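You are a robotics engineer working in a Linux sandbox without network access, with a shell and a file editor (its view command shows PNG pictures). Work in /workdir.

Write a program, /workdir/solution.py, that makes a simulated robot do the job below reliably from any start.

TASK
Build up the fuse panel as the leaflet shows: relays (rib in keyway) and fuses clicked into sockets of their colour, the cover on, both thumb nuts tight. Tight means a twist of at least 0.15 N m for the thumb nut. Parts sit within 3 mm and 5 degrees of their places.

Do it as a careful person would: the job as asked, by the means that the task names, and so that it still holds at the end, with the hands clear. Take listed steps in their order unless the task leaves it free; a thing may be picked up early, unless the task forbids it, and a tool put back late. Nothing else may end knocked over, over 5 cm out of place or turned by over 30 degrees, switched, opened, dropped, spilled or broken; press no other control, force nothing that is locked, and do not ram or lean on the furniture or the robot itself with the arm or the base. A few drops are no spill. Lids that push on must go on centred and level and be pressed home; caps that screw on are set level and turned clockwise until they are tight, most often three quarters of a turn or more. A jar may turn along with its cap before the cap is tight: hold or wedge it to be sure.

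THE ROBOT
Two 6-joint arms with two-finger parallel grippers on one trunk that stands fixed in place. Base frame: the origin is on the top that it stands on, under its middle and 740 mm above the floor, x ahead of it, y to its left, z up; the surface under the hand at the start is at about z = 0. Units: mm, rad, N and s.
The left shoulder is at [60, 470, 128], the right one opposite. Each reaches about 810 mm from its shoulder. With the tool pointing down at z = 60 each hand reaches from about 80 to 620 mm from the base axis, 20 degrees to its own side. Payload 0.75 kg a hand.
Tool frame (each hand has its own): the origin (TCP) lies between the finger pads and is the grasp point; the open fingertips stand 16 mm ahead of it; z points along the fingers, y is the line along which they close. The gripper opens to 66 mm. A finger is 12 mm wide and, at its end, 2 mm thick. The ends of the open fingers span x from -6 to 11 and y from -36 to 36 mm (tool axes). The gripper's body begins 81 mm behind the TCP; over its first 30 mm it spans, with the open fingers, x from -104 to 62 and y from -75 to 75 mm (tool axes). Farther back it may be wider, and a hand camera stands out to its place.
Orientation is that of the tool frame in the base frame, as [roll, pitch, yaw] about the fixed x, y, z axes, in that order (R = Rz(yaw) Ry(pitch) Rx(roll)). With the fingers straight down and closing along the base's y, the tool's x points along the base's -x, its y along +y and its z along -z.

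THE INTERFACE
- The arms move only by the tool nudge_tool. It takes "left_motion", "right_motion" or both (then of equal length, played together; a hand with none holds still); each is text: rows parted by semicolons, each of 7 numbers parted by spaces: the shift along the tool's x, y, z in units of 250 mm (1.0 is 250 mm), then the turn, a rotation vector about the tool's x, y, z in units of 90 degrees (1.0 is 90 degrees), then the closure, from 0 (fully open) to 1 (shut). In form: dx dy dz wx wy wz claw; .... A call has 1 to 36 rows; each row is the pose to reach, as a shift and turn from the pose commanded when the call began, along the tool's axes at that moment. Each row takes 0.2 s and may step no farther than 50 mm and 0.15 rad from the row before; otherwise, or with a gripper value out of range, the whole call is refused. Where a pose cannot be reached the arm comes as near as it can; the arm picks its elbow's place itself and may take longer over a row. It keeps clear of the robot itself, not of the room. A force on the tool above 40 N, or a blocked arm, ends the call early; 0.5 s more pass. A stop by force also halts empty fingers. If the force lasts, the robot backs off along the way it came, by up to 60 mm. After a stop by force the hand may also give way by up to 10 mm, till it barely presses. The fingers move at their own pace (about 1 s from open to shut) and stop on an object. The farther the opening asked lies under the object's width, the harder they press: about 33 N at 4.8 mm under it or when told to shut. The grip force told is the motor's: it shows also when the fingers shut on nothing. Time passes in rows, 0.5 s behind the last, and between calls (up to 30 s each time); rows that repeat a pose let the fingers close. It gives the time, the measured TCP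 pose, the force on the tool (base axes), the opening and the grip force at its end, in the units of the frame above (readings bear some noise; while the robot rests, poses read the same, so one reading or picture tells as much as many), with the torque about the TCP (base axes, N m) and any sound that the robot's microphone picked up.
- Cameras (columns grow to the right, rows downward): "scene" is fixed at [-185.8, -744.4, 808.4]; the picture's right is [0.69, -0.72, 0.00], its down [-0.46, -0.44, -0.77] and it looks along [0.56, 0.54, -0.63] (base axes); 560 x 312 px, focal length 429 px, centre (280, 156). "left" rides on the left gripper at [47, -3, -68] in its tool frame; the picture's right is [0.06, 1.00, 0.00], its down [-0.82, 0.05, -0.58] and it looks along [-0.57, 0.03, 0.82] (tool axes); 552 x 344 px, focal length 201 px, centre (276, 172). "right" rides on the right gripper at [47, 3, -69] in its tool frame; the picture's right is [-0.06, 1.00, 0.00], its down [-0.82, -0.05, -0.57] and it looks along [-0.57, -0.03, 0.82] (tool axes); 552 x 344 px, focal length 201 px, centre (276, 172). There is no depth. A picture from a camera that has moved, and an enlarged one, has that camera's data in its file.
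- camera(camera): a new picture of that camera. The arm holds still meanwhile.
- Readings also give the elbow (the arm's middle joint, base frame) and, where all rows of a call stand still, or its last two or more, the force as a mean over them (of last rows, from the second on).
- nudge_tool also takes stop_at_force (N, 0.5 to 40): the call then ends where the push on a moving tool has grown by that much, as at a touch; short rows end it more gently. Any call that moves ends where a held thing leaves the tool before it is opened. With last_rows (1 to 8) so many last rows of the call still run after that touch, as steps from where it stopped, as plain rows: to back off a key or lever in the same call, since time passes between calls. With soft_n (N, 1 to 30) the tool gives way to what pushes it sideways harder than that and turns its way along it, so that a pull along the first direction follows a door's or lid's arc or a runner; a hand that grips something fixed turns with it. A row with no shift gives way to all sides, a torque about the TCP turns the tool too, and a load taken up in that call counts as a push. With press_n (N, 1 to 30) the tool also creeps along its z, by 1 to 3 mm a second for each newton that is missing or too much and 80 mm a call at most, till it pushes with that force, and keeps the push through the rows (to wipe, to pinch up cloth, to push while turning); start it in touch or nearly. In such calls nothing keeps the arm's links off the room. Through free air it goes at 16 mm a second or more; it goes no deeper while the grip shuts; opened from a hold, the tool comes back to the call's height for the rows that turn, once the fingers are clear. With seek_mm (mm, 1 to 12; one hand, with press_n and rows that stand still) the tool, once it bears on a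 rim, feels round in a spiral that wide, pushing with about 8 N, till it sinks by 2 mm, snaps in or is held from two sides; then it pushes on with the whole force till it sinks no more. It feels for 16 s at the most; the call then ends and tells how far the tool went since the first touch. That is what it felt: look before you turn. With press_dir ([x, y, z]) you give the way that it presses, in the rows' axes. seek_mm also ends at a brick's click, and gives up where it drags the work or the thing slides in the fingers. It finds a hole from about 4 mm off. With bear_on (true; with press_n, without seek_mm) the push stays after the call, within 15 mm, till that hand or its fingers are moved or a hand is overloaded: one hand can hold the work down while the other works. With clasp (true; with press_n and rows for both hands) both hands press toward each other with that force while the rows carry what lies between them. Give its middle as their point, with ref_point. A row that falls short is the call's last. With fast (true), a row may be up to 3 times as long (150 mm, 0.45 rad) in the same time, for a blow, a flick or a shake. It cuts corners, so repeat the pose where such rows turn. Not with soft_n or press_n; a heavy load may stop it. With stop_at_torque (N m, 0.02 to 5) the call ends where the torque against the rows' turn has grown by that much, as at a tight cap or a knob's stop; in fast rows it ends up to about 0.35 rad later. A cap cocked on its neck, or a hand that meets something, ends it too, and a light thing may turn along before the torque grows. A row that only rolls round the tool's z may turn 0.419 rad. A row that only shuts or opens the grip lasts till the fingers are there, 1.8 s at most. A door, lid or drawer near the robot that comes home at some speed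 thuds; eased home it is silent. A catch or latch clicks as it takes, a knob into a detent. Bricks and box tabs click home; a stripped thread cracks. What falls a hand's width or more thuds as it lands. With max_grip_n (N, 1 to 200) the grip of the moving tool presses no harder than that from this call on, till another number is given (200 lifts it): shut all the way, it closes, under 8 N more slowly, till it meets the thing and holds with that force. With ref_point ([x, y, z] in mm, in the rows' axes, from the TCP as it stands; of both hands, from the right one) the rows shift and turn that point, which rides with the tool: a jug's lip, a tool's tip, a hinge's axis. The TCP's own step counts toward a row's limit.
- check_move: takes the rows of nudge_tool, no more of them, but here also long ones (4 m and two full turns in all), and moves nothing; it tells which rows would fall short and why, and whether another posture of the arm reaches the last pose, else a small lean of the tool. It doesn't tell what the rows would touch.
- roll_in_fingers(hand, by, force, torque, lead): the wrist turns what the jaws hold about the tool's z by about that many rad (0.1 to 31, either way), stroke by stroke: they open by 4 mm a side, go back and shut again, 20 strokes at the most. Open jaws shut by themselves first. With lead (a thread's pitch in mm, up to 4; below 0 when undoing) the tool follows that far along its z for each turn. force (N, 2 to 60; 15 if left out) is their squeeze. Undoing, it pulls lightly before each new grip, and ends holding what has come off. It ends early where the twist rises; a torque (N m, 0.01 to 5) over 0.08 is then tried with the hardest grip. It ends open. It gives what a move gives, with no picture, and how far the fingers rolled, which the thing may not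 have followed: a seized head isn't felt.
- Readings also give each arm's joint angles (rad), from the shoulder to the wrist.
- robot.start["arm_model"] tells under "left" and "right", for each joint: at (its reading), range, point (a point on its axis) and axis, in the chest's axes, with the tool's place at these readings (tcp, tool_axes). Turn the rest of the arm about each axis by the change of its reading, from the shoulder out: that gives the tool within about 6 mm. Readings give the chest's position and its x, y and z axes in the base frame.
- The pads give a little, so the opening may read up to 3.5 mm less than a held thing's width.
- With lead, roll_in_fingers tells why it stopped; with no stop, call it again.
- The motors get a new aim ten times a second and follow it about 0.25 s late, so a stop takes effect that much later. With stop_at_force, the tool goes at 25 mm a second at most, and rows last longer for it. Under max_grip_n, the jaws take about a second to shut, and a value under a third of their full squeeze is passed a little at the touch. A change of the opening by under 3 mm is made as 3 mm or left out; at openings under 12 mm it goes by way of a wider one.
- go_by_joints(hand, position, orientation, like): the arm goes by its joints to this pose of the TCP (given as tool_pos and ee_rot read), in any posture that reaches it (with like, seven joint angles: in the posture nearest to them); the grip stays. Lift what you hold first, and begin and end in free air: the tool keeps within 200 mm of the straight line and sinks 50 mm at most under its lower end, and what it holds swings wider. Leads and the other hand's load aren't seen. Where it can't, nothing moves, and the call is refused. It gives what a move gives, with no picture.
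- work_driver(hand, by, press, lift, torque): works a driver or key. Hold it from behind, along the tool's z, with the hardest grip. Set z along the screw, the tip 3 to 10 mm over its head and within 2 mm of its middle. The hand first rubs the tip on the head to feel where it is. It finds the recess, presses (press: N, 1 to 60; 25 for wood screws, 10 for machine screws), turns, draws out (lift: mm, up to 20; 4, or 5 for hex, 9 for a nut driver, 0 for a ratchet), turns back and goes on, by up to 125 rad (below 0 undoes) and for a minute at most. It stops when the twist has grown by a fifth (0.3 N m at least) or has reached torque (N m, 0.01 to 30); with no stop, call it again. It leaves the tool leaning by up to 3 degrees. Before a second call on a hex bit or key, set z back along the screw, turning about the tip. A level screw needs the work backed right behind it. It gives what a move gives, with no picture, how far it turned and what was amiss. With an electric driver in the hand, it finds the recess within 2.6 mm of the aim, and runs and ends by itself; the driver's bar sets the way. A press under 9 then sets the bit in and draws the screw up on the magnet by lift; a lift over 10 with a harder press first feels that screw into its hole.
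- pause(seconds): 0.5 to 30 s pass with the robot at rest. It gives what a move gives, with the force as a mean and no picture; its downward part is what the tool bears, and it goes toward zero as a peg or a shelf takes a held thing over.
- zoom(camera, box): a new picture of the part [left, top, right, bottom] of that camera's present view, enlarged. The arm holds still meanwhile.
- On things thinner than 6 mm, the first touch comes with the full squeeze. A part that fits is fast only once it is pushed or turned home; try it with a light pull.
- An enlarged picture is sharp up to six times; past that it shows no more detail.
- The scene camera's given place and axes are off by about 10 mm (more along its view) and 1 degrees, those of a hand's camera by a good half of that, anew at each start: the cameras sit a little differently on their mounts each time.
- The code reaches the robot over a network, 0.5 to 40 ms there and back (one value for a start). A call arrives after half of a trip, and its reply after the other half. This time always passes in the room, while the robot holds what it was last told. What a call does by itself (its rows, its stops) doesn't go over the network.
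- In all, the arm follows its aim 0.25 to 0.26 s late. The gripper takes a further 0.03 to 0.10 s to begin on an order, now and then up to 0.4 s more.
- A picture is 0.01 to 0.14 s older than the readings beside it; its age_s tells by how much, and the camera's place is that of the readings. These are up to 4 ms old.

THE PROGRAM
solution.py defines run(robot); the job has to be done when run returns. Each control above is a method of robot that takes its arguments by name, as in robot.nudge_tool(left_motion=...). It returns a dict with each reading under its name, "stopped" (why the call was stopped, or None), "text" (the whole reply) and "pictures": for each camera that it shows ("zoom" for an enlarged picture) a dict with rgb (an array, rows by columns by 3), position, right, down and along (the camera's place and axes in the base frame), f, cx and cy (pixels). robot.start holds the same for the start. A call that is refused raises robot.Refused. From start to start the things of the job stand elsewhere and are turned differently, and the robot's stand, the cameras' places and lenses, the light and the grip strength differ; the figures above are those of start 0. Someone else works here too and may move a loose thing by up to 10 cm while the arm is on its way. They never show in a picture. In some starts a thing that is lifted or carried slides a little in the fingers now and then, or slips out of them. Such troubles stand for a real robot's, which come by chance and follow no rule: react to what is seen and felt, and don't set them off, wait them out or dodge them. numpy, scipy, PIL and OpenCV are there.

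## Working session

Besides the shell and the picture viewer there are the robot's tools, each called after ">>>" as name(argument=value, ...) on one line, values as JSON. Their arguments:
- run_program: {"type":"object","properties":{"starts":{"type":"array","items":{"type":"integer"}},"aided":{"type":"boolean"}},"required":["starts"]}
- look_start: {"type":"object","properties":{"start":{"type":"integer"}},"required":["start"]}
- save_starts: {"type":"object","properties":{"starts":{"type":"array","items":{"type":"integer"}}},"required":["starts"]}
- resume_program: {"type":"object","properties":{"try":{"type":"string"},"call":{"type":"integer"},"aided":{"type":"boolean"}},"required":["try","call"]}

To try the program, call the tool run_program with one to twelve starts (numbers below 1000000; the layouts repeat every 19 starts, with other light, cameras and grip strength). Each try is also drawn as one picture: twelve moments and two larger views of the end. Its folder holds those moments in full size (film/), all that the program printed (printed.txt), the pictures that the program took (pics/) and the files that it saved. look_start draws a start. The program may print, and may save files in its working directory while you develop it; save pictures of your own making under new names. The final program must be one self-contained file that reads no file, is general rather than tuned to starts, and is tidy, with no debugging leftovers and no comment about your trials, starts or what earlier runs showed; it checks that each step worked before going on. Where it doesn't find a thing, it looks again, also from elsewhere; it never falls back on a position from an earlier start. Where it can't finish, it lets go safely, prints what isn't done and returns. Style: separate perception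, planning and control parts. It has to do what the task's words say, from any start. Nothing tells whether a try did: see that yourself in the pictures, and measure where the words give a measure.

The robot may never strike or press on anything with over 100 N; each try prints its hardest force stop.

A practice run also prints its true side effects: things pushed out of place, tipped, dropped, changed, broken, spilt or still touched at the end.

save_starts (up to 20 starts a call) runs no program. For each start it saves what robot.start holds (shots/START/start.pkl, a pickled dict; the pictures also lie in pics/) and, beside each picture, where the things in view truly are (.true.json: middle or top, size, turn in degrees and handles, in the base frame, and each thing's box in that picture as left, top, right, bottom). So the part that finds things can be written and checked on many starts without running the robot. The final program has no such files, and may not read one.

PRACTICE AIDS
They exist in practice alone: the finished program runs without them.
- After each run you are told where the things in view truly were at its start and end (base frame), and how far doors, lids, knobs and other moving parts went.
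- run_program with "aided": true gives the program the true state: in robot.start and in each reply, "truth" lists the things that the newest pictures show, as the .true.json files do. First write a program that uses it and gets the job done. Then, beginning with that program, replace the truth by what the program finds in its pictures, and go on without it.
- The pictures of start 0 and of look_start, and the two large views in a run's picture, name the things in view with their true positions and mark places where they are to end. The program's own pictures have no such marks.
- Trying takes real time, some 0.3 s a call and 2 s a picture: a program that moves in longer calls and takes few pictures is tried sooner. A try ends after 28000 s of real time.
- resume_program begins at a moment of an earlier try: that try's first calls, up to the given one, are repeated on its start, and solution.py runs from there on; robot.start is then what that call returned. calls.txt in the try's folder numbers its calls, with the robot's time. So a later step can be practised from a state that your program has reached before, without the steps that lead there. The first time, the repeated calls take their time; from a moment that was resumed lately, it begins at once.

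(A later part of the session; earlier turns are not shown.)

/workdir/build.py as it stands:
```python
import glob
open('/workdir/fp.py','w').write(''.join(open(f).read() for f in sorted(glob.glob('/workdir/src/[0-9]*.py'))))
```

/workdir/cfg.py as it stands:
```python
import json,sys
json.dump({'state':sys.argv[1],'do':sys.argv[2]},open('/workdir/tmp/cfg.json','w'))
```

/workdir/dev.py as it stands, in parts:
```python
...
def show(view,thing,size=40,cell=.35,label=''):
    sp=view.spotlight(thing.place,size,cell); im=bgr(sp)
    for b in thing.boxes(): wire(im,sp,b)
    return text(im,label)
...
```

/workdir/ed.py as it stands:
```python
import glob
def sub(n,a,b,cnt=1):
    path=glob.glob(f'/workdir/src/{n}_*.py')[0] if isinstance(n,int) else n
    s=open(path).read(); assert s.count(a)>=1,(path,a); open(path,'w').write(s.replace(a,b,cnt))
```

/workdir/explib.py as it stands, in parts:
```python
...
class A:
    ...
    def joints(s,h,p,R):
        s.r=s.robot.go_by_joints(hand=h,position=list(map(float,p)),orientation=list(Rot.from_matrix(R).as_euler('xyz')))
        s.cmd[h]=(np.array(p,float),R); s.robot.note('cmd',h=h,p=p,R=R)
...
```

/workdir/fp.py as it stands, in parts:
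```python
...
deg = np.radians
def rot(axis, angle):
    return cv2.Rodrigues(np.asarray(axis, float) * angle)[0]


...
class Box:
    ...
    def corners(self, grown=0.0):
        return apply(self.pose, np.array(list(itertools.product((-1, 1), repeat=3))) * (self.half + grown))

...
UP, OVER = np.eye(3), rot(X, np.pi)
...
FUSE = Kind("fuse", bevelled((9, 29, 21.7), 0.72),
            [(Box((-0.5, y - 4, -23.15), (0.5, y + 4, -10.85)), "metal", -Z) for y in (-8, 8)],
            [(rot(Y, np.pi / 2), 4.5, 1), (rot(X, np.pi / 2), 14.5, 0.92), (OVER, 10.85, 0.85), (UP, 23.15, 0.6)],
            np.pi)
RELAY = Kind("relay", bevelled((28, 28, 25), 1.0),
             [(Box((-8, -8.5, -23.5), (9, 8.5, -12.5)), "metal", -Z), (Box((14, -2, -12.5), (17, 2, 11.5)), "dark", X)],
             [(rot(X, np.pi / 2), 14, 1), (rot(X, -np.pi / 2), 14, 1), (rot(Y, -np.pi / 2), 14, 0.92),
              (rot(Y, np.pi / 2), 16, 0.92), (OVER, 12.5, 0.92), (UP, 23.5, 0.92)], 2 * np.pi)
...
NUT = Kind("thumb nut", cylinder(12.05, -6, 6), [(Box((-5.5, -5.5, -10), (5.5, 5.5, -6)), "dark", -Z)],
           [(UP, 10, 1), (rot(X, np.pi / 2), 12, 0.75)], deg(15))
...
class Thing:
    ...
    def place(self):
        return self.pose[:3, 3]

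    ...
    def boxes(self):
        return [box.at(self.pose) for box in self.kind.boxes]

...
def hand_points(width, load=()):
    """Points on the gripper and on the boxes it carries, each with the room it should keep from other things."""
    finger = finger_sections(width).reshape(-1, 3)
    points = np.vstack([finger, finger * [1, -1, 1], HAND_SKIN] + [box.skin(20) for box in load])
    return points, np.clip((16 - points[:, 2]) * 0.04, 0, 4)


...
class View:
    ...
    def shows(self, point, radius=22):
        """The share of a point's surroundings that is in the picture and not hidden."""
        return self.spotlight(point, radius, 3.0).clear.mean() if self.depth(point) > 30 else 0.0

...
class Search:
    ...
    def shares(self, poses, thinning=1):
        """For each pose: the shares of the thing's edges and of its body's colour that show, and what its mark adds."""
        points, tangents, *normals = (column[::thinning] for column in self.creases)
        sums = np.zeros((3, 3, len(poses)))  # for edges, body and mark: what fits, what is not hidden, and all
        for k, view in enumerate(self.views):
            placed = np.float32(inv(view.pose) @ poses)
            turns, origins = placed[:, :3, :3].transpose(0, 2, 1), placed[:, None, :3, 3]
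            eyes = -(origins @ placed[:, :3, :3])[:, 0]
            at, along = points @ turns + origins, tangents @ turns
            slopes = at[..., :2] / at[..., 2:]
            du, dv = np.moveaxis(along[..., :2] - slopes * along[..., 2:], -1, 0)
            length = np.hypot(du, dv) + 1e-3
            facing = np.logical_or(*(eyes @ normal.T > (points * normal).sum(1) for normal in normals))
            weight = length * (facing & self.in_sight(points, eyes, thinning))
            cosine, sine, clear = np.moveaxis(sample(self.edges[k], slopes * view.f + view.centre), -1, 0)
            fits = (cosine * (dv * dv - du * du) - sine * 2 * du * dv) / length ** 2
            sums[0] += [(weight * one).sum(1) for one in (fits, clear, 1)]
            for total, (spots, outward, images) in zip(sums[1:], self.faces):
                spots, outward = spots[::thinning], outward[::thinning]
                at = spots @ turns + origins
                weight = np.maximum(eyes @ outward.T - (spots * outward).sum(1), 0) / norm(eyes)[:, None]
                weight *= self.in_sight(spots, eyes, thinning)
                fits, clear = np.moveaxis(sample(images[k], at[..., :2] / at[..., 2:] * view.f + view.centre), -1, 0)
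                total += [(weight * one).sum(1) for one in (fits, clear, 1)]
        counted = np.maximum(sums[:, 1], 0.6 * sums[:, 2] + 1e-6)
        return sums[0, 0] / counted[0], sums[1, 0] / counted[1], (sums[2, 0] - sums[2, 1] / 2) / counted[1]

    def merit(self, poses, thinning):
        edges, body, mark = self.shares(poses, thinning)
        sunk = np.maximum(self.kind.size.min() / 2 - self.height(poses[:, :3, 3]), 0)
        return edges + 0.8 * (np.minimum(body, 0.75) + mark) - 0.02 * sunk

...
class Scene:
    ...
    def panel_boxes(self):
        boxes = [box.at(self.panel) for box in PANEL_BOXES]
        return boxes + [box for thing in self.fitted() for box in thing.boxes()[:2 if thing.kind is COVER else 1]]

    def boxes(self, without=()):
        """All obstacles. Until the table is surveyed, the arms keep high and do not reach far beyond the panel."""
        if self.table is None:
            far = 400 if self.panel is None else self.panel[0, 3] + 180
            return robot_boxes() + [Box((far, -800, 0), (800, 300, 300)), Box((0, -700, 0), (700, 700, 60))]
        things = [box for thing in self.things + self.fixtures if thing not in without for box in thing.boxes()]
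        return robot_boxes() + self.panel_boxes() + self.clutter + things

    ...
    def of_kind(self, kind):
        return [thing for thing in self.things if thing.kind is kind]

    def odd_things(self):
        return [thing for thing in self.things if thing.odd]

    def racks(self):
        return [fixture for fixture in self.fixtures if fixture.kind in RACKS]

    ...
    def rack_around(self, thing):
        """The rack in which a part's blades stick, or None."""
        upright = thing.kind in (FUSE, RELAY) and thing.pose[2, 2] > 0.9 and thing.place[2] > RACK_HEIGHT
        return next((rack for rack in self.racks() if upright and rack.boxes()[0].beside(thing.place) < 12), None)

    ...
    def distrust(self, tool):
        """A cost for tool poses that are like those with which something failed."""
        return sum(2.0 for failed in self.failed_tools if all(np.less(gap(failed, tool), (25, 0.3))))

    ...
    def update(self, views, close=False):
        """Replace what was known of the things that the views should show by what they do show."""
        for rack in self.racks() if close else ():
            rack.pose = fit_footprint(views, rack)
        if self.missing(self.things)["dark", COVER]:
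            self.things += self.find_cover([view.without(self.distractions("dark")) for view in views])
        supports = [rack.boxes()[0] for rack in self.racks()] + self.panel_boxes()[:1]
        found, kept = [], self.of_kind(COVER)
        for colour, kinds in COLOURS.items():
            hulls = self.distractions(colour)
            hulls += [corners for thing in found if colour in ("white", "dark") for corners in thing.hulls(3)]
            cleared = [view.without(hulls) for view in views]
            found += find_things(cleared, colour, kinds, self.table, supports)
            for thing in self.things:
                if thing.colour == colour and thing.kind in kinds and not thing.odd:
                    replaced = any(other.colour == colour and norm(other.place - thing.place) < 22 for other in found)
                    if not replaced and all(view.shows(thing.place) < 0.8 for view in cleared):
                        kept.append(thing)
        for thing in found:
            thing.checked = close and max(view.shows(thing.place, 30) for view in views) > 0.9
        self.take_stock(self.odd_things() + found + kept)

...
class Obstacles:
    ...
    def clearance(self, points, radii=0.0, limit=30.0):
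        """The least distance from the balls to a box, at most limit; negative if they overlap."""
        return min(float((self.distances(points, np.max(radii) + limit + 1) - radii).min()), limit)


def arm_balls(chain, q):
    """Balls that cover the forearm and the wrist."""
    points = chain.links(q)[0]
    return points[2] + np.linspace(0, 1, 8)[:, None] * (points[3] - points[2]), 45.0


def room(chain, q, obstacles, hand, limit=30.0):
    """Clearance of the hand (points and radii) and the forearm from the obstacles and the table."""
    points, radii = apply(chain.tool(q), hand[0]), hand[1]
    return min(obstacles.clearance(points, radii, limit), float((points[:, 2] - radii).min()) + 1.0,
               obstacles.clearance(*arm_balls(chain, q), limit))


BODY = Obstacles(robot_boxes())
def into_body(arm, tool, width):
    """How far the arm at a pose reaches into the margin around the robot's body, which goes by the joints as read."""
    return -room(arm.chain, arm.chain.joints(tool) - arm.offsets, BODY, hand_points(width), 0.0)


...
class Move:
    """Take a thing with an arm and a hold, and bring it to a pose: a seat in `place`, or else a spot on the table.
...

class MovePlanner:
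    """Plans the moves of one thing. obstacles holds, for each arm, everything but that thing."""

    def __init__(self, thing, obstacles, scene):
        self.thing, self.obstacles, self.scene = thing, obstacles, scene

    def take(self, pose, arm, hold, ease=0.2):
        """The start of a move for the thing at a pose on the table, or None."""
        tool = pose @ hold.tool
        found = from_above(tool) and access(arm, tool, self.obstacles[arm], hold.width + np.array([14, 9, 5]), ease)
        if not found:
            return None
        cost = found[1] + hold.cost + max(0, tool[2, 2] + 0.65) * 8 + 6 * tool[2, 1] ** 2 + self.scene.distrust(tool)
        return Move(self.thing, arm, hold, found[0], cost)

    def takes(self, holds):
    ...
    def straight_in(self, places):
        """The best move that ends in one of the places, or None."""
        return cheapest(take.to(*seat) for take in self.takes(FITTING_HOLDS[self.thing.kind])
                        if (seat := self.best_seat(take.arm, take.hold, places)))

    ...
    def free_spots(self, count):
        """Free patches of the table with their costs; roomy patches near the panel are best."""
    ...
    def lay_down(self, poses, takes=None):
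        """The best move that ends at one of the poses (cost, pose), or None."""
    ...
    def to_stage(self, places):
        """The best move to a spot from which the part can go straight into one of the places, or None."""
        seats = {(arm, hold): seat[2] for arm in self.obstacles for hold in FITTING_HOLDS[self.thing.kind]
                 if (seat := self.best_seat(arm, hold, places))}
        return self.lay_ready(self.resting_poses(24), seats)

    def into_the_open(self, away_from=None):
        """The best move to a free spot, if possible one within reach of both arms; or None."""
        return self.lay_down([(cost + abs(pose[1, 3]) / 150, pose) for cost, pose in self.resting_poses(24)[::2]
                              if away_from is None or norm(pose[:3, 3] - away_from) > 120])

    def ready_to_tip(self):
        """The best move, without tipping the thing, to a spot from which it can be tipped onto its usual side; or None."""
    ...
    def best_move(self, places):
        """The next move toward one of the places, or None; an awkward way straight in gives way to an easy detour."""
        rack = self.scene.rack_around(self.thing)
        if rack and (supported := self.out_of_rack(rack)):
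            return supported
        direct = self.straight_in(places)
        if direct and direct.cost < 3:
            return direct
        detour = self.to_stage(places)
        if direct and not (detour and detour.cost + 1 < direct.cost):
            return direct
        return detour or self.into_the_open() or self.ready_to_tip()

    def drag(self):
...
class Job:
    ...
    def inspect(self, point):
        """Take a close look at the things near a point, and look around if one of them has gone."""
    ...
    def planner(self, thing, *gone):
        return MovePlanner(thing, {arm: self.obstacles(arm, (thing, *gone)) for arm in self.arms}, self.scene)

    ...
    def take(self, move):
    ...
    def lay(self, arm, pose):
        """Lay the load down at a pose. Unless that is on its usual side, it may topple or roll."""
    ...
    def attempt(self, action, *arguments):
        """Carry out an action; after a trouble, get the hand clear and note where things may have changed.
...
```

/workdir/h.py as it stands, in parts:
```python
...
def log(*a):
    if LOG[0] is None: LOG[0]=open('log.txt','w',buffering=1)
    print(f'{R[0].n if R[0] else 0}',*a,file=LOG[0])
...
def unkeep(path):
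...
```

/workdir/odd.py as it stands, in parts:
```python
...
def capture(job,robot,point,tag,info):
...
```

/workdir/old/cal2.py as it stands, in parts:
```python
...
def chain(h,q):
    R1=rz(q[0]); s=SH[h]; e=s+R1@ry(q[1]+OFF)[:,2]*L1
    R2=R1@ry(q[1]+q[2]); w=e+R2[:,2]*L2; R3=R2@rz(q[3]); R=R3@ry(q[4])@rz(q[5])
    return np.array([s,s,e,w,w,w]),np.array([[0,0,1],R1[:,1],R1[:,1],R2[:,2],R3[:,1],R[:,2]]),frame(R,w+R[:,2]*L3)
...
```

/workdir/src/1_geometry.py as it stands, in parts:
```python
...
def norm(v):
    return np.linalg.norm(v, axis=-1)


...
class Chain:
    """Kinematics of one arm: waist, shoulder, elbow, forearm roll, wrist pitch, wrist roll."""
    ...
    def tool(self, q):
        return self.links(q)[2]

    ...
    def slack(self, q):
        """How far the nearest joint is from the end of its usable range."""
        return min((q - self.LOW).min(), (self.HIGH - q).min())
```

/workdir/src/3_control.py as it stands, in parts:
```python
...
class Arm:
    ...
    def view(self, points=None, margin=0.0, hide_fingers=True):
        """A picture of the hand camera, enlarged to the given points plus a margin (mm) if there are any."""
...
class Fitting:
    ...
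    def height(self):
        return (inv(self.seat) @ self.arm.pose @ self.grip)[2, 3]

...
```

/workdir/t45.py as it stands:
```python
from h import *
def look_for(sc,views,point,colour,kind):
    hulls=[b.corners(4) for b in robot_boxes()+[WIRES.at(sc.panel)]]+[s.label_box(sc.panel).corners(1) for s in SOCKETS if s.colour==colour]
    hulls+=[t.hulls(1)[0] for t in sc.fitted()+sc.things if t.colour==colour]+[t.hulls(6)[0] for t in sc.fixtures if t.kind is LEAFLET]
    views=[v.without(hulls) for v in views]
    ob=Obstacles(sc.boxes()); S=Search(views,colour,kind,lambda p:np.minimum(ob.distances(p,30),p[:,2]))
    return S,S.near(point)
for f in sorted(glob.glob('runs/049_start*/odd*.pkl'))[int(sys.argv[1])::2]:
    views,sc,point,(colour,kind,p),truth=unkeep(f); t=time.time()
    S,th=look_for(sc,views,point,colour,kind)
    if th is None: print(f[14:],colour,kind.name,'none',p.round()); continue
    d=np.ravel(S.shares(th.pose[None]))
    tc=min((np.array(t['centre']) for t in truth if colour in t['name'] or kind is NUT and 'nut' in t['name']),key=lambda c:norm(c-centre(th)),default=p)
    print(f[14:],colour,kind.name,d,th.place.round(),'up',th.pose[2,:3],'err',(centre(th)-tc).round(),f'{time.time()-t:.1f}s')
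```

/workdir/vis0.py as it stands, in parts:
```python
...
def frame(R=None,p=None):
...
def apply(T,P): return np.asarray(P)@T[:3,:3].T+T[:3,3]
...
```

View /workdir/tmp/g.png

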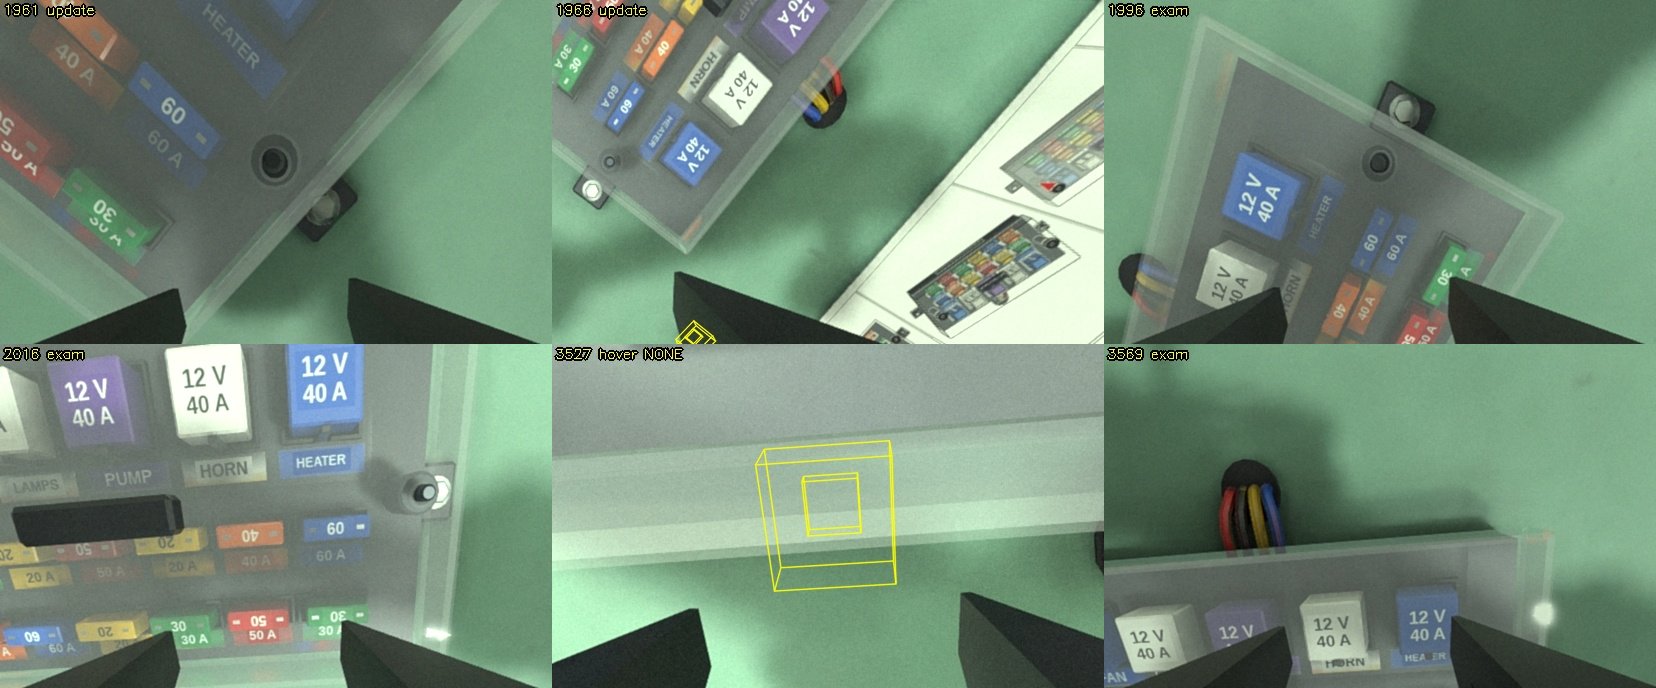

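```bash
cd /workdir && python3 - <<'E'
from h import *
import re
for d in ['runs/050_start190']:
    S=unkeep(d+'/sends.pkl'); short={int(l.split()[0]) for l in open(d+'/log.txt') if 'SHORT' in l}
    ch={'left':Chain([60,470,128]),'right':Chain([60,-470,128])}
    rows=[]
    for n,side,aim,q,F,T,off in S:
        r=room(ch[side],q,BODY,hand_points(45),60.)
        P=apply(ch[side].tool(q),hand_points(45)[0]); 
        rows.append((n,side,n in short,round(BODY.clearance(P,0,80),1),round(BODY.clearance(*arm_balls(ch[side],q),80),1),round(P[:,2].min(),1),round(ch[side].slack(q),2),q.round(2),ch[side].tool(q)[:3,3].round()))
    sh=[r for r in rows if r[2]]
    print(len(sh)); 
    for r in sh[:8]+sh[8::25]: print(*r)
    ok=sorted([r for r in rows if not r[2]],key=lambda r:r[3]); print('ok')
    for r in ok[:8]: print(*r)
E
grep " take\|shut" runs/050_start190/log.txt | cut -c1-120 | sed -n '5,60p' | awk '{$1="";print}' | sed -E 's/take purple relay \[[^]]*\]//; s/->.*//' | tr '\n' ';'; grep -m2 -A3 "as far as" runs/050_start190/calls.txt | cut -c1-400; sed -n 252,256p runs/050_start190/calls.txt | cut -c1-300
```

```text
561
253 right True -1.9 80 26.4 0.47 [ 1.29  0.41  1.92  1.3   0.67 -1.98] [79. 28. 44.]
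254 right True -2.3 80 25.8 0.47 [ 1.29  0.41  1.92  1.3   0.67 -1.98] [79. 28. 43.]
255 right True -2.3 80 25.7 0.47 [ 1.29  0.41  1.92  1.3   0.67 -1.98] [79. 28. 43.]
256 right True -2.3 80 25.2 0.47 [ 1.29  0.41  1.92  1.3   0.67 -1.98] [79. 28. 43.]
293 right True -2.7 80 17.8 0.43 [1.35 0.41 1.81 0.8  0.63 1.69] [83. 28. 33.]
294 right True -2.8 80 17.3 0.43 [1.35 0.41 1.81 0.8  0.63 1.69] [83. 27. 32.]
328 right True -2.5 80 9.0 0.38 [1.36 0.43 1.82 0.82 0.58 1.68] [86. 30. 24.]
329 right True -2.7 80 8.6 0.38 [1.36 0.43 1.82 0.83 0.58 1.68] [86. 30. 24.]
359 right True -2.2 80 26.8 0.47 [ 1.29  0.41  1.92  1.31  0.67 -1.97] [78. 29. 44.]
632 right True 0.7 80 26.9 0.52 [ 1.27  0.42  1.91  1.31  0.72 -2.01] [80. 25. 44.]
902 right True -0.2 80 28.5 0.5 [ 1.28  0.41  1.92  1.32  0.7  -2.02] [80. 28. 46.]
1170 right True -2.3 80 24.2 0.44 [1.36 0.41 1.8  0.79 0.64 1.65] [82. 31. 40.]
1369 right True -1.7 80 21.0 0.48 [1.35 0.42 1.78 0.79 0.68 1.66] [82. 30. 36.]
1600 right True -0.8 80 27.9 0.53 [ 1.28  0.42  1.89  1.26  0.73 -1.99] [78. 27. 45.]
1799 right True 1.1 80 25.1 0.52 [ 1.27  0.42  1.9   1.28  0.72 -2.01] [81. 25. 43.]
1998 right True -1.2 80 26.1 0.53 [ 1.27  0.42  1.91  1.28  0.73 -1.99] [78. 24. 43.]
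2226 right True -2.0 80 21.8 0.48 [1.35 0.42 1.77 0.77 0.68 1.67] [82. 31. 37.]
2425 right True -1.9 80 25.8 0.47 [1.36 0.41 1.78 0.75 0.67 1.68] [82. 30. 41.]
2624 right True -3.2 80 21.2 0.47 [1.35 0.42 1.79 0.81 0.67 1.63] [80. 30. 36.]
2823 right True 0.5 80 21.4 0.53 [ 1.27  0.43  1.9   1.27  0.73 -2.01] [79. 25. 39.]
3051 right True 1.7 80 24.8 0.55 [ 1.26  0.43  1.89  1.28  0.75 -2.  ] [80. 25. 42.]
3250 right True -2.2 80 23.2 0.48 [1.35 0.42 1.78 0.78 0.68 1.66] [81. 30. 38.]
3450 right True 0.1 80 22.2 0.52 [ 1.28  0.43  1.9   1.27  0.72 -1.99] [80. 26. 40.]
3678 right True -2.0 80 24.9 0.47 [1.35 0.41 1.78 0.78 0.67 1.66] [82. 30. 40.]
3877 right True -1.8 80 23.3 0.49 [1.35 0.42 1.78 0.79 0.69 1.64] [81. 30. 38.]
4076 right True -2.3 80 20.9 0.47 [1.35 0.42 1.78 0.78 0.67 1.66] [81. 31. 36.]
4308 right True -3.2 80 27.8 0.51 [ 1.28  0.41  1.9   1.27  0.71 -1.98] [76. 26. 45.]
4539 right True -2.8 80 22.1 0.47 [1.35 0.42 1.78 0.78 0.67 1.66] [81. 31. 37.]
4738 right True -1.7 80 21.8 0.48 [1.35 0.42 1.78 0.78 0.68 1.66] [82. 30. 37.]
4971 right True -1.5 80 29.7 0.55 [ 1.27  0.42  1.89  1.28  0.75 -2.  ] [77. 26. 47.]
5203 right True -2.2 80 25.2 0.47 [1.35 0.41 1.78 0.76 0.67 1.68] [82. 29. 41.]
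ok
462 right False -5.1 80 30.0 0.46 [ 1.3   0.39  1.92  1.31  0.66 -1.97] [76. 29. 48.]
456 right False -4.5 80 35.5 0.46 [ 1.3   0.38  1.92  1.28  0.66 -1.94] [76. 28. 53.]
457 right False -4.4 80 35.1 0.46 [ 1.3   0.38  1.92  1.29  0.66 -1.94] [76. 29. 53.]
522 right False -4.4 80 32.9 0.46 [ 1.3   0.38  1.92  1.27  0.66 -1.92] [76. 26. 50.]
528 right False -4.2 80 26.9 0.46 [ 1.3   0.4   1.92  1.29  0.66 -1.95] [77. 28. 44.]
523 right False -4.0 80 32.6 0.46 [ 1.3   0.39  1.92  1.28  0.66 -1.92] [76. 27. 50.]
2791 right False -4.0 80 21.0 0.45 [1.35 0.41 1.8  0.81 0.65 1.63] [80. 29. 36.]
492 right False -3.7 80 17.0 0.4 [1.36 0.4  1.83 0.8  0.6  1.69] [83. 26. 32.]
  right cost 1.8 open 45 tilt 52 ;  right cost 2.7 open 45 tilt 38 ;  right cost 4.5 open 45 tilt 38 ;  right cost 3.8 open 45 tilt 52 ;  right cost 5.9 open 45 tilt 52 ;  right cost 6.5 open 45 tilt 38 ;  right cost 7.8 open 45 tilt 52 ;  right cost 8.4 open 45 tilt 38 ;  right cost 9.8 open 45 tilt 52 ;  left cost 5.6 open 36 tilt 52 ; shut 27.2;  right cost 11.3 open 45 tilt 38 ;  right cost 12.0 open 45 tilt 53 ;  right cost 13.2 open 45 tilt 38 ;  right cost 13.7 open 45 tilt 52 ;  right cost 15.2 open 45 tilt 38 ;  right cost 16.0 open 45 tilt 53 ;  right cost 17.2 open 45 tilt 38 ;  right cost 17.7 open 45 tilt 51 ;  right cost 19.2 open 45 tilt 38 ;  right cost 20.0 open 45 tilt 53 ;  right cost 21.1 open 45 tilt 38 ;  right cost 21.8 open 45 tilt 52 ;  left cost 7.1 open 36 tilt 51 ; shut 26.9;  right cost 23.8 open 45 tilt 52 ;  right cost 24.3 open 45 tilt 38 ;  right cost 25.3 open 45 tilt 37 ;  right cost 25.8 open 45 tilt 52 ;  right cost 27.3 open 45 tilt 38 ;  right cost 27.6 open 45 tilt 51 ;  right cost 30.1 open 45 tilt 39 ;  right cost 30.0 open 45 tilt 53 ;  right cost 31.9 open 45 tilt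 53 ;  right cost 33.7 open 45 tilt 52 ;  right cost 31.4 open 45 tilt 38 ;  right cost 33.5 open 45 tilt 38 ;  right cost 35.4 open 45 tilt 38 ;  right cost 35.8 open 45 tilt 52 ;  right cost 37.8 open 45 tilt 39 ;  right cost 37.8 open 45 tilt 52 ;  right cost 40.3 open 45 tilt 38 ;  right cost 39.9 open 45 tilt 52 ;  right cost 41.6 open 45 tilt 38 ;  right cost 41.8 open 45 tilt 52 ;  right cost 43.8 open 45 tilt 39 ;  right cost 43.7 open 45 tilt 51 ;  right cost 45.3 open 45 tilt 37 ;  right cost 45.8 open 45 tilt 52 ;  right cost 47.6 open 45 tilt 38 ;  right cost 47.9 open 45 tilt 53 ;  right cost 49.2 open 45 tilt 37 ;  right cost 49.7 open 45 tilt 51 ;  right cost 52.1 open 45 tilt 38 ;  right cost 51.9 open 45 tilt 53 ;  right cost 53.4 open 45 tilt 39 ;252 328.3 s nudge_tool
253 329.2 s nudge_tool
254 329.9 s nudge_tool
255 330.6 s nudge_tool
256 331.3 s nudge_tool
```

```bash
cd /workdir && PYTHONPATH=. python3 - <<'E'
from ed import sub
sub(6,'''    return -room(arm.chain, arm.chain.joints(tool) - arm.offsets, BODY, hand_points(width), 0.0)
''','''    read, (points, radii) = arm.chain.joints(tool) - arm.offsets, hand_points(width)
    return -min(BODY.clearance(apply(arm.chain.tool(read), points), radii, 0), BODY.clearance(*arm_balls(arm.chain, read), 0))
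''')
sub(6,'''    return -min(BODY.clearance(apply(arm.chain.tool(read), points), radii, 0), BODY.clearance(*arm_balls(arm.chain, read), 0))
''','''    hand = apply(arm.chain.tool(read), points), radii
    return -min(BODY.clearance(*balls, 0.0) for balls in (hand, arm_balls(arm.chain, read)))
''')
sub(7,'''        cost = found[1] + hold.cost + max(0, tool[2, 2] + 0.65) * 8 + 6 * tool[2, 1] ** 2 + self.scene.distrust(tool)
        return Move(self.thing, arm, hold, found[0], cost)
''','''        slant = max(0, tool[2, 2] + 0.65) * 8 + 6 * tool[2, 1] ** 2
        cramped = max(0, into_body(arm, tool, found[0]) - 3) / 2
        return Move(self.thing, arm, hold, found[0], found[1] + hold.cost + slant + cramped + self.scene.distrust(tool))
''')
sub(7,'''        direct = self.straight_in(places)
        if direct and direct.cost < 3:
            return direct
        detour = self.to_stage(places)
        if direct and not (detour and detour.cost + 1 < direct.cost):
            return direct
        return detour or self.into_the_open() or self.ready_to_tip()
''','''        return (easier(self.straight_in(places), lambda: self.to_stage(places))
                or easier(self.into_the_open(), self.ready_to_tip))
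''')
sub(7,'''        """The next move toward one of the places, or None; an awkward way straight in gives way to an easy detour."""
''','''        """The next move toward one of the places, or None."""
''')
sub(7,'''class MovePlanner:
''','''def easier(direct, plan_detour):
    """The direct move, unless it is missing or awkward and there is an easy detour."""
    if direct and direct.cost < 3:
        return direct
    detour = plan_detour()
    return direct if direct and not (detour and detour.cost + 1 < direct.cost) else detour


class MovePlanner:
''')
sub(5,'''        """Replace what was known of the things that the views should show by what they do show."""
''','''        """Replace what was known by what the views show. Only close ones can tell that a thing has gone."""
''')
sub(5,'if not replaced and all(view.shows(thing.place) < 0.8 for view in cleared):','if not replaced and not (close and any(view.shows(thing.place) >= 0.8 for view in cleared)):')
sub(4,'''        """For each pose: the shares of the thing's edges and of its body's colour that show, and what its mark adds."""
        points, tangents, *normals = (column[::thinning] for column in self.creases)
''','''        """For each pose: the share of the body's edges that show, with what blades and mark add to it or take off;
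        the share of the body's colour that shows; and what the mark's colour adds.
        """
        points, tangents, *normals = (column[::thinning] for column in self.creases)
        of_body = (abs(points) < self.kind.size / 2 + 0.1).all(1)
''')
sub(4,'''            sums[0] += [(weight * one).sum(1) for one in (fits, clear, 1)]
''','''            sums[0] += [(weight * one).sum(1) for one in (fits - 0.2 * clear * ~of_body, clear * of_body, of_body)]
''')
sub(4,'''        sunk = np.maximum(self.kind.size.min() / 2 - self.height(poses[:, :3, 3]), 0)
''','''        lowest = poses[:, 2, 3] + (poses[:, 2, :3] @ self.kind.visible.T).min(1)
        sunk = np.maximum(self.kind.size.min() / 2 - self.height(poses[:, :3, 3]), -np.minimum(lowest, 0))
''')
E
python3 build.py; cat >> odd.py <<'E'
def placed(job,robot,thing,R,h,spots,g):
    sc=job.scene
    if not thing.checked:
        p=thing.place; job.inspect(p); thing=min((t for t in sc.things if t.sort==thing.sort),key=lambda t:norm(t.place-p))
    for _ in range(2):
        poses=[(g.random()*.3,frame(rot(Z,y)@R,s+h*Z)) for s in spots for y in deg(np.arange(0,360,30))]
        m=job.planner(thing).lay_down(poses)
        if m: break
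        m=job.planner(thing).best_move([]); job.take(m); job.lay(m.arm,m.goal); thing=sc.things[-1]; m=None
    if not m: return
    job.take(m); job.lay(m.arm,m.goal); job.doubts.clear(); t=sc.things[-1]
    capture(job,robot,np.r_[t.place[:2]+g.uniform(-15,15,2),35],'placed '+str(t),(t.colour,t.kind,t.place))
def go2(job,robot,seed):
    g=np.random.default_rng(seed); sc=job.scene; Job.look_around=lambda job,p:None
    inr=[t for t in sc.things if sc.rack_around(t)]
    for t in [t for t in inr if t.kind is RELAY][:3]+[t for t in inr if t.kind is FUSE][:3]:
        job.attempt(capture,job,robot,np.r_[t.place[:2],35],'racked '+str(t),(t.colour,t.kind,t.place))
    def tops(box,spread): return [np.r_[apply(box.pose,box.half*[spread,spread,0]*g.uniform(-1,1,3))[:2],box.corners()[:,2].max()] for _ in range(8)]
    table=[np.r_[s[:2],0] for _,s in job.planner(sc.things[0]).free_spots(12)]
    rel=[t for t in sc.things if t.kind is RELAY and t not in inr]; rel=[rel[i] for i in g.permutation(len(rel))]
    where=[table,tops(sc.panel_boxes()[0],.7),tops(sc.racks()[0].boxes()[0],.6),tops(sc.panel_boxes()[0],.7),table[3:]]
    for t,w in zip(rel,where):
        t=min((x for x in sc.things if x.sort==t.sort),key=lambda x:norm(x.place-t.place)); job.attempt(placed,job,robot,t,OVER,12.5,w,g); job.doubts.clear()
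        if job.busy and job.busy.load: job.attempt(job.put_away,job.busy)
    fus=[t for t in sc.things if t.kind is FUSE and not sc.rack_around(t)][:3]
    for t,(R,h) in zip(fus,((OVER,10.85),(rot(X,np.pi/2),14.5))):
        table=[np.r_[s[:2],0] for _,s in job.planner(t).free_spots(12)]
        t=min((x for x in sc.things if x.sort==t.sort),key=lambda x:norm(x.place-t.place)); job.attempt(placed,job,robot,t,R,h,table,g); job.doubts.clear()
    n=sc.of_kind(NUT)[0]; table=[np.r_[s[:2],0] for _,s in job.planner(n).free_spots(12)]
    job.attempt(placed,job,robot,n,rot(X,np.pi/2),12,table,g); n=sc.things[-1]
    table=[np.r_[s[:2],0] for _,s in job.planner(n).free_spots(12)]
    job.attempt(placed,job,robot,n,OVER,6,table,g); n=sc.things[-1]
    job.doubts[:]=[n]
    for _ in range(12):
        if job.doubts or sc.odd_things() or job.busy.load: job.attempt(job.advance,sc.steps[-1])
E
python3 cfg.py '' "import odd; odd.go2(job,robot,int(os.getcwd().split('start')[-1])); job.finish()"; cat solution.py; rm -f runs/050*/upd*.pkl
```

```text
import sys; sys.path.insert(0,'/workdir')
from h import run
```

>>> run_program(starts=[205,206,207,208], aided=true)

```text
start 205: the program ran to its end; ended at 740 s after 544 calls; force stops 0; side effects: none; picture: runs/051_start205/film.png
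truly, at the start (base frame, mm): panel cover middle [456.0, -461.0, 29.0], turned 26.0 degrees; blue relay middle [87.0, -35.0, 14.0], turned -137.0 degrees; white relay middle [414.0, 221.0, 14.0], turned 130.0 degrees; purple relay middle [248.0, 447.0, 14.0], turned -152.0 degrees; white relay middle [530.0, 200.0, 14.0], turned -15.0 degrees; blue relay middle [92.0, 331.0, 14.0], turned 162.0 degrees; green blade fuse middle [120.0, 186.0, 5.0], turned 33.0 degrees; yellow blade fuse middle [309.0, 109.0, 5.0], turned -65.0 degrees; red blade fuse middle [421.0, -114.0, 5.0], turned 146.0 degrees; yellow blade fuse middle [452.0, 92.0, 5.0], turned -105.0 degrees; orange blade fuse middle [442.0, 162.0, 5.0], turned 15.0 degrees; blue blade fuse middle [48.0, 244.0, 5.0], turned -23.0 degrees; orange blade fuse middle [76.0, 39.0, 5.0], turned -16.0 degrees; blue blade fuse middle [181.0, -96.0, 5.0], turned 173.0 degrees; yellow blade fuse middle [156.0, 26.0, 5.0], turned 133.0 degrees; green blade fuse middle [253.0, 141.0, 25.0], turned 90.0 degrees
truly, at the end (base frame, mm): 
Trouble: the fingers missed the purple relay.
Trouble: the arm was held up.
Trouble: the fingers missed the white relay.
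Trouble: the fingers missed the white relay.
Not done: blue relay in row 1, place 1 from the right; white relay in row 1, place 2 from the right; purple relay in row 1, place 3 from the right; white relay in row 1, place 4 from the right; blue relay in row 1, place 5 from the right; blue fuse in row 2, place 1 from the right; orange fuse in row 2, place 2 from the right; yellow fuse in row 2, place 3 from the right; red fuse in row 2, place 4 from the right; yellow fuse in row 2, place 5 from the right; green fuse in row 2, place 6 from the right; green fuse in row 3, place 1 from the right; red fuse in row 3, place 2 from the right; green fuse in row 3, place 3 from the right; yellow fuse in row 3, place 4 from the right; blue fuse in row 3, place 5 from the right; orange fuse in row 3, place 6 from the right; cover; right thumb nut; left thumb nut.
calls 544 sim 740 wall 552 in calls 472 pics 94

start 206: the program ran to its end; ended at 1145 s after 768 calls; force stops 0; side effects: none; picture: runs/051_start206/film.png
truly, at the start (base frame, mm): panel cover middle [300.0, -284.0, 29.0], turned -175.0 degrees; blue relay middle [79.0, 324.0, 14.0], turned 16.0 degrees; white relay middle [416.0, 359.0, 14.0], turned -112.0 degrees; purple relay middle [598.0, 376.0, 14.0], turned 1.0 degrees; white relay middle [417.0, 276.0, 14.0], turned 44.0 degrees; green blade fuse middle [116.0, 224.0, 5.0], turned -57.0 degrees; yellow blade fuse middle [536.0, 331.0, 5.0], turned 92.0 degrees; red blade fuse middle [477.0, 345.0, 5.0], turned -63.0 degrees; yellow blade fuse middle [343.0, 204.0, 5.0], turned -3.0 degrees; orange blade fuse middle [434.0, 52.0, 5.0], turned -145.0 degrees; blue blade fuse middle [106.0, 95.0, 5.0], turned 153.0 degrees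; orange blade fuse middle [437.0, -19.0, 5.0], turned 85.0 degrees; blue blade fuse middle [153.0, 155.0, 5.0], turned -151.0 degrees; yellow blade fuse middle [218.0, 520.0, 5.0], turned 169.0 degrees; green blade fuse middle [184.0, 225.0, 5.0], turned 80.0 degrees; red blade fuse middle [429.0, 117.0, 5.0], turned -172.0 degrees
truly, at the end (base frame, mm): panel cover middle [300.0, -284.0, 29.0], turned -175.0 degrees; blue relay middle [166.0, -95.0, 14.0], turned 134.0 degrees; white relay middle [315.0, 107.0, 57.0], turned 31.0 degrees; purple relay middle [91.0, -94.0, 14.0], turned 51.0 degrees; white relay middle [320.0, 11.0, 57.0], turned 179.0 degrees; blue relay middle [127.0, 60.0, 18.0], turned 115.0 degrees; green blade fuse middle [116.0, 224.0, 5.0], turned -57.0 degrees; yellow blade fuse middle [536.0, 331.0, 5.0], turned 92.0 degrees; red blade fuse middle [477.0, 345.0, 5.0], turned -63.0 degrees; yellow blade fuse middle [343.0, 204.0, 5.0], turned -3.0 degrees; orange blade fuse middle [434.0, 52.0, 5.0], turned -145.0 degrees; blue blade fuse middle [415.0, -81.0, 5.0], turned -90.0 degrees; orange blade fuse middle [437.0, -19.0, 5.0], turned 85.0 degrees; blue blade fuse middle [153.0, 155.0, 5.0], turned -151.0 degrees; yellow blade fuse middle [218.0, 520.0, 5.0], turned 169.0 degrees; green blade fuse middle [184.0, 225.0, 5.0], turned 80.0 degrees
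Trouble: the blue relay slipped from the fingers.
Not done: blue relay in row 1, place 1 from the right; white relay in row 1, place 2 from the right; purple relay in row 1, place 3 from the right; white relay in row 1, place 4 from the right; blue relay in row 1, place 5 from the right; blue fuse in row 2, place 1 from the right; orange fuse in row 2, place 2 from the right; yellow fuse in row 2, place 3 from the right; red fuse in row 2, place 4 from the right; yellow fuse in row 2, place 5 from the right; green fuse in row 2, place 6 from the right; green fuse in row 3, place 1 from the right; red fuse in row 3, place 2 from the right; green fuse in row 3, place 3 from the right; yellow fuse in row 3, place 4 from the right; blue fuse in row 3, place 5 from the right; orange fuse in row 3, place 6 from the right; cover; right thumb nut; left thumb nut.
calls 768 sim 1145 wall 862 in calls 734 pics 133

start 207: the program ran to its end; ended at 1131 s after 773 calls; force stops 0; side effects: none; picture: runs/051_start207/film.png
truly, at the start (base frame, mm): panel cover middle [405.0, -484.0, 29.0], turned 39.0 degrees; blue relay middle [111.0, 321.0, 14.0], turned -30.0 degrees; white relay middle [602.0, 227.0, 14.0], turned 37.0 degrees; purple relay middle [319.0, 345.0, 14.0], turned 105.0 degrees; white relay middle [53.0, 138.0, 14.0], turned 29.0 degrees; blue relay middle [141.0, 255.0, 14.0], turned -14.0 degrees; green blade fuse middle [320.0, 61.0, 5.0], turned 58.0 degrees; yellow blade fuse middle [502.0, 275.0, 5.0], turned 140.0 degrees; red blade fuse middle [124.0, 185.0, 5.0], turned -154.0 degrees; yellow blade fuse middle [438.0, 91.0, 5.0], turned -14.0 degrees; orange blade fuse middle [76.0, -45.0, 5.0], turned 62.0 degrees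; blue blade fuse middle [424.0, 27.0, 5.0], turned 116.0 degrees; orange blade fuse middle [318.0, 232.0, 5.0], turned 0.0 degrees; blue blade fuse middle [150.0, 32.0, 5.0], turned -95.0 degrees; yellow blade fuse middle [396.0, 347.0, 5.0], turned 79.0 degrees; green blade fuse middle [453.0, 349.0, 5.0], turned 70.0 degrees
truly, at the end (base frame, mm): panel cover middle [405.0, -484.0, 29.0], turned 39.0 degrees; blue relay middle [283.0, -25.0, 55.0], turned 179.0 degrees; white relay middle [409.0, -36.0, 14.0], turned -8.0 degrees; purple relay middle [125.0, 60.0, 18.0], turned -17.0 degrees; white relay middle [282.0, -109.0, 55.0], turned 151.0 degrees; blue relay middle [258.0, 134.0, 38.0], turned 58.0 degrees; green blade fuse middle [320.0, 61.0, 5.0], turned 58.0 degrees; yellow blade fuse middle [502.0, 275.0, 5.0], turned 140.0 degrees; red blade fuse middle [124.0, 185.0, 5.0], turned -154.0 degrees; yellow blade fuse middle [169.0, -2.0, 5.0], turned -90.0 degrees; orange blade fuse middle [76.0, -45.0, 5.0], turned 62.0 degrees; blue blade fuse middle [424.0, 27.0, 5.0], turned 116.0 degrees; orange blade fuse middle [318.0, 232.0, 5.0], turned 0.0 degrees; blue blade fuse middle [95.0, -1.0, 5.0], turned 91.0 degrees; yellow blade fuse middle [396.0, 347.0, 5.0], turned 79.0 degrees; green blade fuse middle [453.0, 349.0, 5.0], turned 70.0 degrees
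Trouble: the fingers missed the dark thumb nut.
Trouble: the fingers missed the dark thumb nut.
Trouble: the fingers missed the dark thumb nut.
Trouble: the fingers missed the dark thumb nut.
Trouble: the fingers missed the dark thumb nut.
Trouble: the fingers missed the dark thumb nut.
Not done: blue relay in row 1, place 1 from the right; white relay in row 1, place 2 from the right; purple relay in row 1, place 3 from the right; white relay in row 1, place 4 from the right; blue relay in row 1, place 5 from the right; blue fuse in row 2, place 1 from the right; orange fuse in row 2, place 2 from the right; yellow fuse in row 2, place 3 from the right; red fuse in row 2, place 4 from the right; yellow fuse in row 2, place 5 from the right; green fuse in row 2, place 6 from the right; green fuse in row 3, place 1 from the right; red fuse in row 3, place 2 from the right; green fuse in row 3, place 3 from the right; yellow fuse in row 3, place 4 from the right; blue fuse in row 3, place 5 from the right; orange fuse in row 3, place 6 from the right; cover; right thumb nut; left thumb nut.
calls 773 sim 1131 wall 819 in calls 691 pics 130

start 208: the program ran to its end; ended at 792 s after 575 calls; force stops 0; side effects: none; picture: runs/051_start208/film.png
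truly, at the start (base frame, mm): panel cover middle [349.0, -389.0, 29.0], turned 5.0 degrees; blue relay middle [243.0, 392.0, 14.0], turned 161.0 degrees; white relay middle [167.0, 128.0, 14.0], turned 149.0 degrees; purple relay middle [311.0, 402.0, 14.0], turned -107.0 degrees; white relay middle [417.0, 228.0, 14.0], turned 25.0 degrees; blue relay middle [152.0, 324.0, 14.0], turned 152.0 degrees; green blade fuse middle [142.0, 54.0, 5.0], turned 8.0 degrees; yellow blade fuse middle [504.0, 232.0, 5.0], turned 59.0 degrees; red blade fuse middle [455.0, -155.0, 5.0], turned 113.0 degrees; yellow blade fuse middle [102.0, 190.0, 5.0], turned -66.0 degrees; orange blade fuse middle [409.0, 22.0, 5.0], turned -140.0 degrees; blue blade fuse middle [290.0, 283.0, 5.0], turned 178.0 degrees; orange blade fuse middle [564.0, 234.0, 5.0], turned 116.0 degrees; blue blade fuse middle [55.0, 265.0, 5.0], turned -118.0 degrees; yellow blade fuse middle [431.0, 384.0, 5.0], turned -41.0 degrees; green blade fuse middle [237.0, 452.0, 5.0], turned 72.0 degrees
truly, at the end (base frame, mm): 
Trouble: the fingers missed the blue relay.
Trouble: the fingers missed the dark thumb nut.
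Not done: blue relay in row 1, place 1 from the right; white relay in row 1, place 2 from the right; purple relay in row 1, place 3 from the right; white relay in row 1, place 4 from the right; blue relay in row 1, place 5 from the right; blue fuse in row 2, place 1 from the right; orange fuse in row 2, place 2 from the right; yellow fuse in row 2, place 3 from the right; red fuse in row 2, place 4 from the right; yellow fuse in row 2, place 5 from the right; green fuse in row 2, place 6 from the right; green fuse in row 3, place 1 from the right; red fuse in row 3, place 2 from the right; green fuse in row 3, place 3 from the right; yellow fuse in row 3, place 4 from the right; blue fuse in row 3, place 5 from the right; orange fuse in row 3, place 6 from the right; cover; right thumb nut; left thumb nut.
calls 575 sim 792 wall 586 in calls 493 pics 108
```

```bash
cd /workdir && sed -i 's#runs/049_start#runs/051_start#' t45.py && export OMP_NUM_THREADS=1 OPENBLAS_NUM_THREADS=1; (python3 t45.py 0 > tmp/a0.txt 2>&1 &  python3 t45.py 1 > tmp/a1.txt 2>&1; wait); sort tmp/a0.txt tmp/a1.txt; for s in 205 208; do grep -B6 "TROUBLE the fingers" runs/051_start$s/log.txt | grep -v "==\|update" | cut -c1-150; done; grep -B7 -A5 "TROUBLE the fingers" runs/051_start207/log.txt | grep -v "==\|update" | cut -c1-170 | head -32
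```

```text
205/odd0181.pkl green fuse none [250. 145.  32.]
205/odd0286.pkl blue relay none [320. -57.  51.]
205/odd0403.pkl orange fuse none [130. 100.  11.]
206/odd0214.pkl blue relay none [130.  60.  12.]
206/odd0259.pkl white relay none [314. 105.  51.]
206/odd0340.pkl white relay none [323.  13.  51.]
206/odd0505.pkl dark thumb nut none [430. 200.  12.]
206/odd0551.pkl dark thumb nut none [430. 240.   6.]
207/odd0220.pkl purple relay none [130.  60.  12.]
207/odd0264.pkl white relay none [ 285. -107.   51.]
207/odd0311.pkl blue relay none [268. 132.  34.]
207/odd0353.pkl blue relay none [289. -26.  51.]
208/odd0210.pkl white relay none [ 90. 100.  12.]
208/odd0253.pkl white relay none [324.  21.  51.]
208/odd0296.pkl purple relay none [331. 241.  34.]
208/odd0393.pkl blue fuse none [  90. -220.   11.]
208/odd0439.pkl orange fuse none [ 170. -240.   14.]
208/odd0499.pkl dark thumb nut none [ 450. -240.   12.]
201    settle x3 [-0.1  0.2 -2.1] F [ 2.9 -2.8 -0.7]
204  take purple relay [430.  20.  14.] right cost 1.5 open 45 tilt 38 -> [  90. -220.   12.]
210   hover 0.83 dz 0.0 [0.9 0.  0.3] [-0.  -0.9 -0. ]
212    settle x1 [-0.   0.6 -0.1] F [0.1 0.3 0.9]
221    settle x8 [ 0.1  0.  -0.4] F [ 1.5  2.  -2.3]
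222    shut 26.7
223   TROUBLE the fingers missed the purple relay [429.  20.  14.]
--
320    settle x3 [ 0.6  1.4 -3.7] F [ 0.3 -0.4 -3.2]
323  take white relay [ 90. -80.  14.] right cost 1.5 open 45 tilt 38 -> [ 258. -139.   51.]
329   hover 0.75 dz -0.4 [-1.4 -0.4 -1.6] [0.1 0.4 0. ]
330    settle x0 [ 0.3 -0.3  0.2] F [-0.2  0.2  1.9]
337    settle x6 [-0.5  0.  -0. ] F [-0.2  3.  -1.8]
338    shut 26.7
339   TROUBLE the fingers missed the white relay [ 89. -82.  14.]
346  take white relay [412. 223.  14.] left cost 2.5 open 45 tilt 52 -> [90. 80. 12.]
350   hover 0.39 dz -0.0 [-0.3 -0.  -3.3] [ 0.  -3.7 -0.2]
351    settle x0 [ 0.4 -1.   0.5] F [ 0.8 -0.1  1.7]
360    settle x8 [-4.3 -1.9 -2.6] F [ 2.3 -1.9 -2.5]
361   TROUBLE the fingers missed the white relay [409. 225.  14.]
334  take blue relay [ 90. -80.  14.] right cost 2.1 open 45 tilt 38 -> [  90. -220.   12.]
338   hover 0.85 dz 1.4 [-0.9  1.4 -0.7] [ 0.1 -1.5 -0.1]
340    settle x1 [0.1 0.5 0. ] F [-0.3  0.3  1.3]
344    settle x3 [-0.3  0.5 -0.3] F [-0.3  2.4 -1.9]
345    shut 27.0
346   TROUBLE the fingers missed the blue relay [ 90. -81.  15.]
--
556   EXAMINE 2.8s 5v dark thumb nut known [150. -39.  10.] [-0.  0.  1.] 0.90 -> ['odd 0.85 [226.   1.  47.] [-0.    0.95  0.31]', 'same 0.90 [150. -
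556  take dark thumb nut [226.   1.  47.] left cost -0.3 open 38 tilt 2 -> [110.   0.  13.]
562    settle x0 [0.7 0.3 0.3] F [-0.2 -1.4  0.7]
566    settle x3 [ 0.2 -0.1 -0.3] F [-0.2  1.4 -2.1]
567    shut 0.0
568   TROUBLE the fingers missed the dark thumb nut [226.   1.  47.]
579   EXAMINE 3.0s 5v dark thumb nut known [150. -80.  10.] [ 0. -0.  1.] 0.90 -> ['odd 0.90 [229. -82.  46.] [-0.    0.93  0.37]', 'same 0.90 [150. -80.  10.] [ 0. -0.  
579  take dark thumb nut [229. -82.  46.] right cost 2.1 open 38 tilt 30 -> [ 130. -160.   10.]
585    settle x2 [-0.6 -0.8 -1.1] F [ 0.6  0.4 -0.3]
587    settle x1 [ 0.1  0.3 -0.8] F [-0.6  0.1  0. ]
588    shut 0.0
589   TROUBLE the fingers missed the dark thumb nut [229. -82.  46.]
614   EXAMINE 4.7s 5v dark thumb nut  [229. -82.  46.] [0. 0. 1.] 0.00 -> ['odd 0.60 [270. -51.  44.] [0.   0.97 0.23]', 'other 0.47 [149. -80.  10.] [-0.  0.  1.]']
614  take dark thumb nut [270. -51.  44.] left cost -0.1 open 38 tilt 13 -> [170. 120.  13.]
620    settle x0 [0.7 0.4 0.4] F [ 1.1 -0.6  0.6]
628    settle x7 [ 0.3  0.9 -1. ] F [ 0.2 -1.2 -1.5]
629    shut 0.0
630   TROUBLE the fingers missed the dark thumb nut [270. -51.  44.]
656   EXAMINE 4.1s 5v dark thumb nut  [270. -51.  44.] [0. 0. 1.] 0.00 -> ['odd 0.83 [ 232. -115.   45.] [-0.    0.99  0.14]']
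656  take dark thumb nut [ 232. -115.   45.] right cost 2.2 open 38 tilt 44 -> [ 130. -160.   10.]
663    settle x1 [ 0.3  0.2 -1. ] F [0.6 0.5 1.2]
665    settle x1 [ 0.1  0.3 -0.1] F [-0.1  0.4  0.7]
666    shut 0.0
667   TROUBLE the fingers missed the dark thumb nut [ 232. -115.   45.]
692   EXAMINE 4.1s 5v dark thumb nut  [ 232. -115.   45.] [0. 0. 1.] 0.00 -> ['odd 0.73 [ 233. -150.   45.] [ 0.    1.   -0.07]', 'other 0.47 [149. -80.  10.] [-0.  0.  1
692  take dark thumb nut [ 233. -150.   45.] right cost 2.5 open 38 tilt 42 -> [  90. -120.   10.]
696    settle x0 [0.  0.9 0.3] F [0.  0.5 2.5]
698    settle x1 [-0.5  0.4 -0.4] F [0.  1.  0.7]
699    shut 0.0
700   TROUBLE the fingers missed the dark thumb nut [ 233. -150.   45.]
725   EXAMINE 3.9s 5v dark thumb nut  [ 233. -150.   45.] [0. 0. 1.] 0.00 -> ['odd 0.79 [ 270. -189.   44.] [-0.    0.98  0.18]', 'other 0.47 [149. -80.  10.] [-0.  0.  1
725  take dark thumb nut [ 270. -189.   44.] right cost -0.0 open 38 tilt 30 -> [  90. -120.   13.]
730    settle x1 [0.2 0.7 0.2] F [-0.4  0.   0.7]
732    settle x1 [ 0.3 -0.7 -0.5] F [-1.1  0.2  1.2]
733    shut 0.0
734   TROUBLE the fingers missed the dark thumb nut [ 270. -189.   44.]
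761   EXAMINE 4.0s 5v dark thumb nut  [ 270. -189.   44.] [0. 0. 1.] 0.00 -> ['odd 0.78 [ 244. -121.   55.] [0.   0.91 0.42]']
761  take dark thumb nut [ 244. -121.   55.] right cost 1.5 open 38 tilt 27 -> [ 130. -160.   10.]
```

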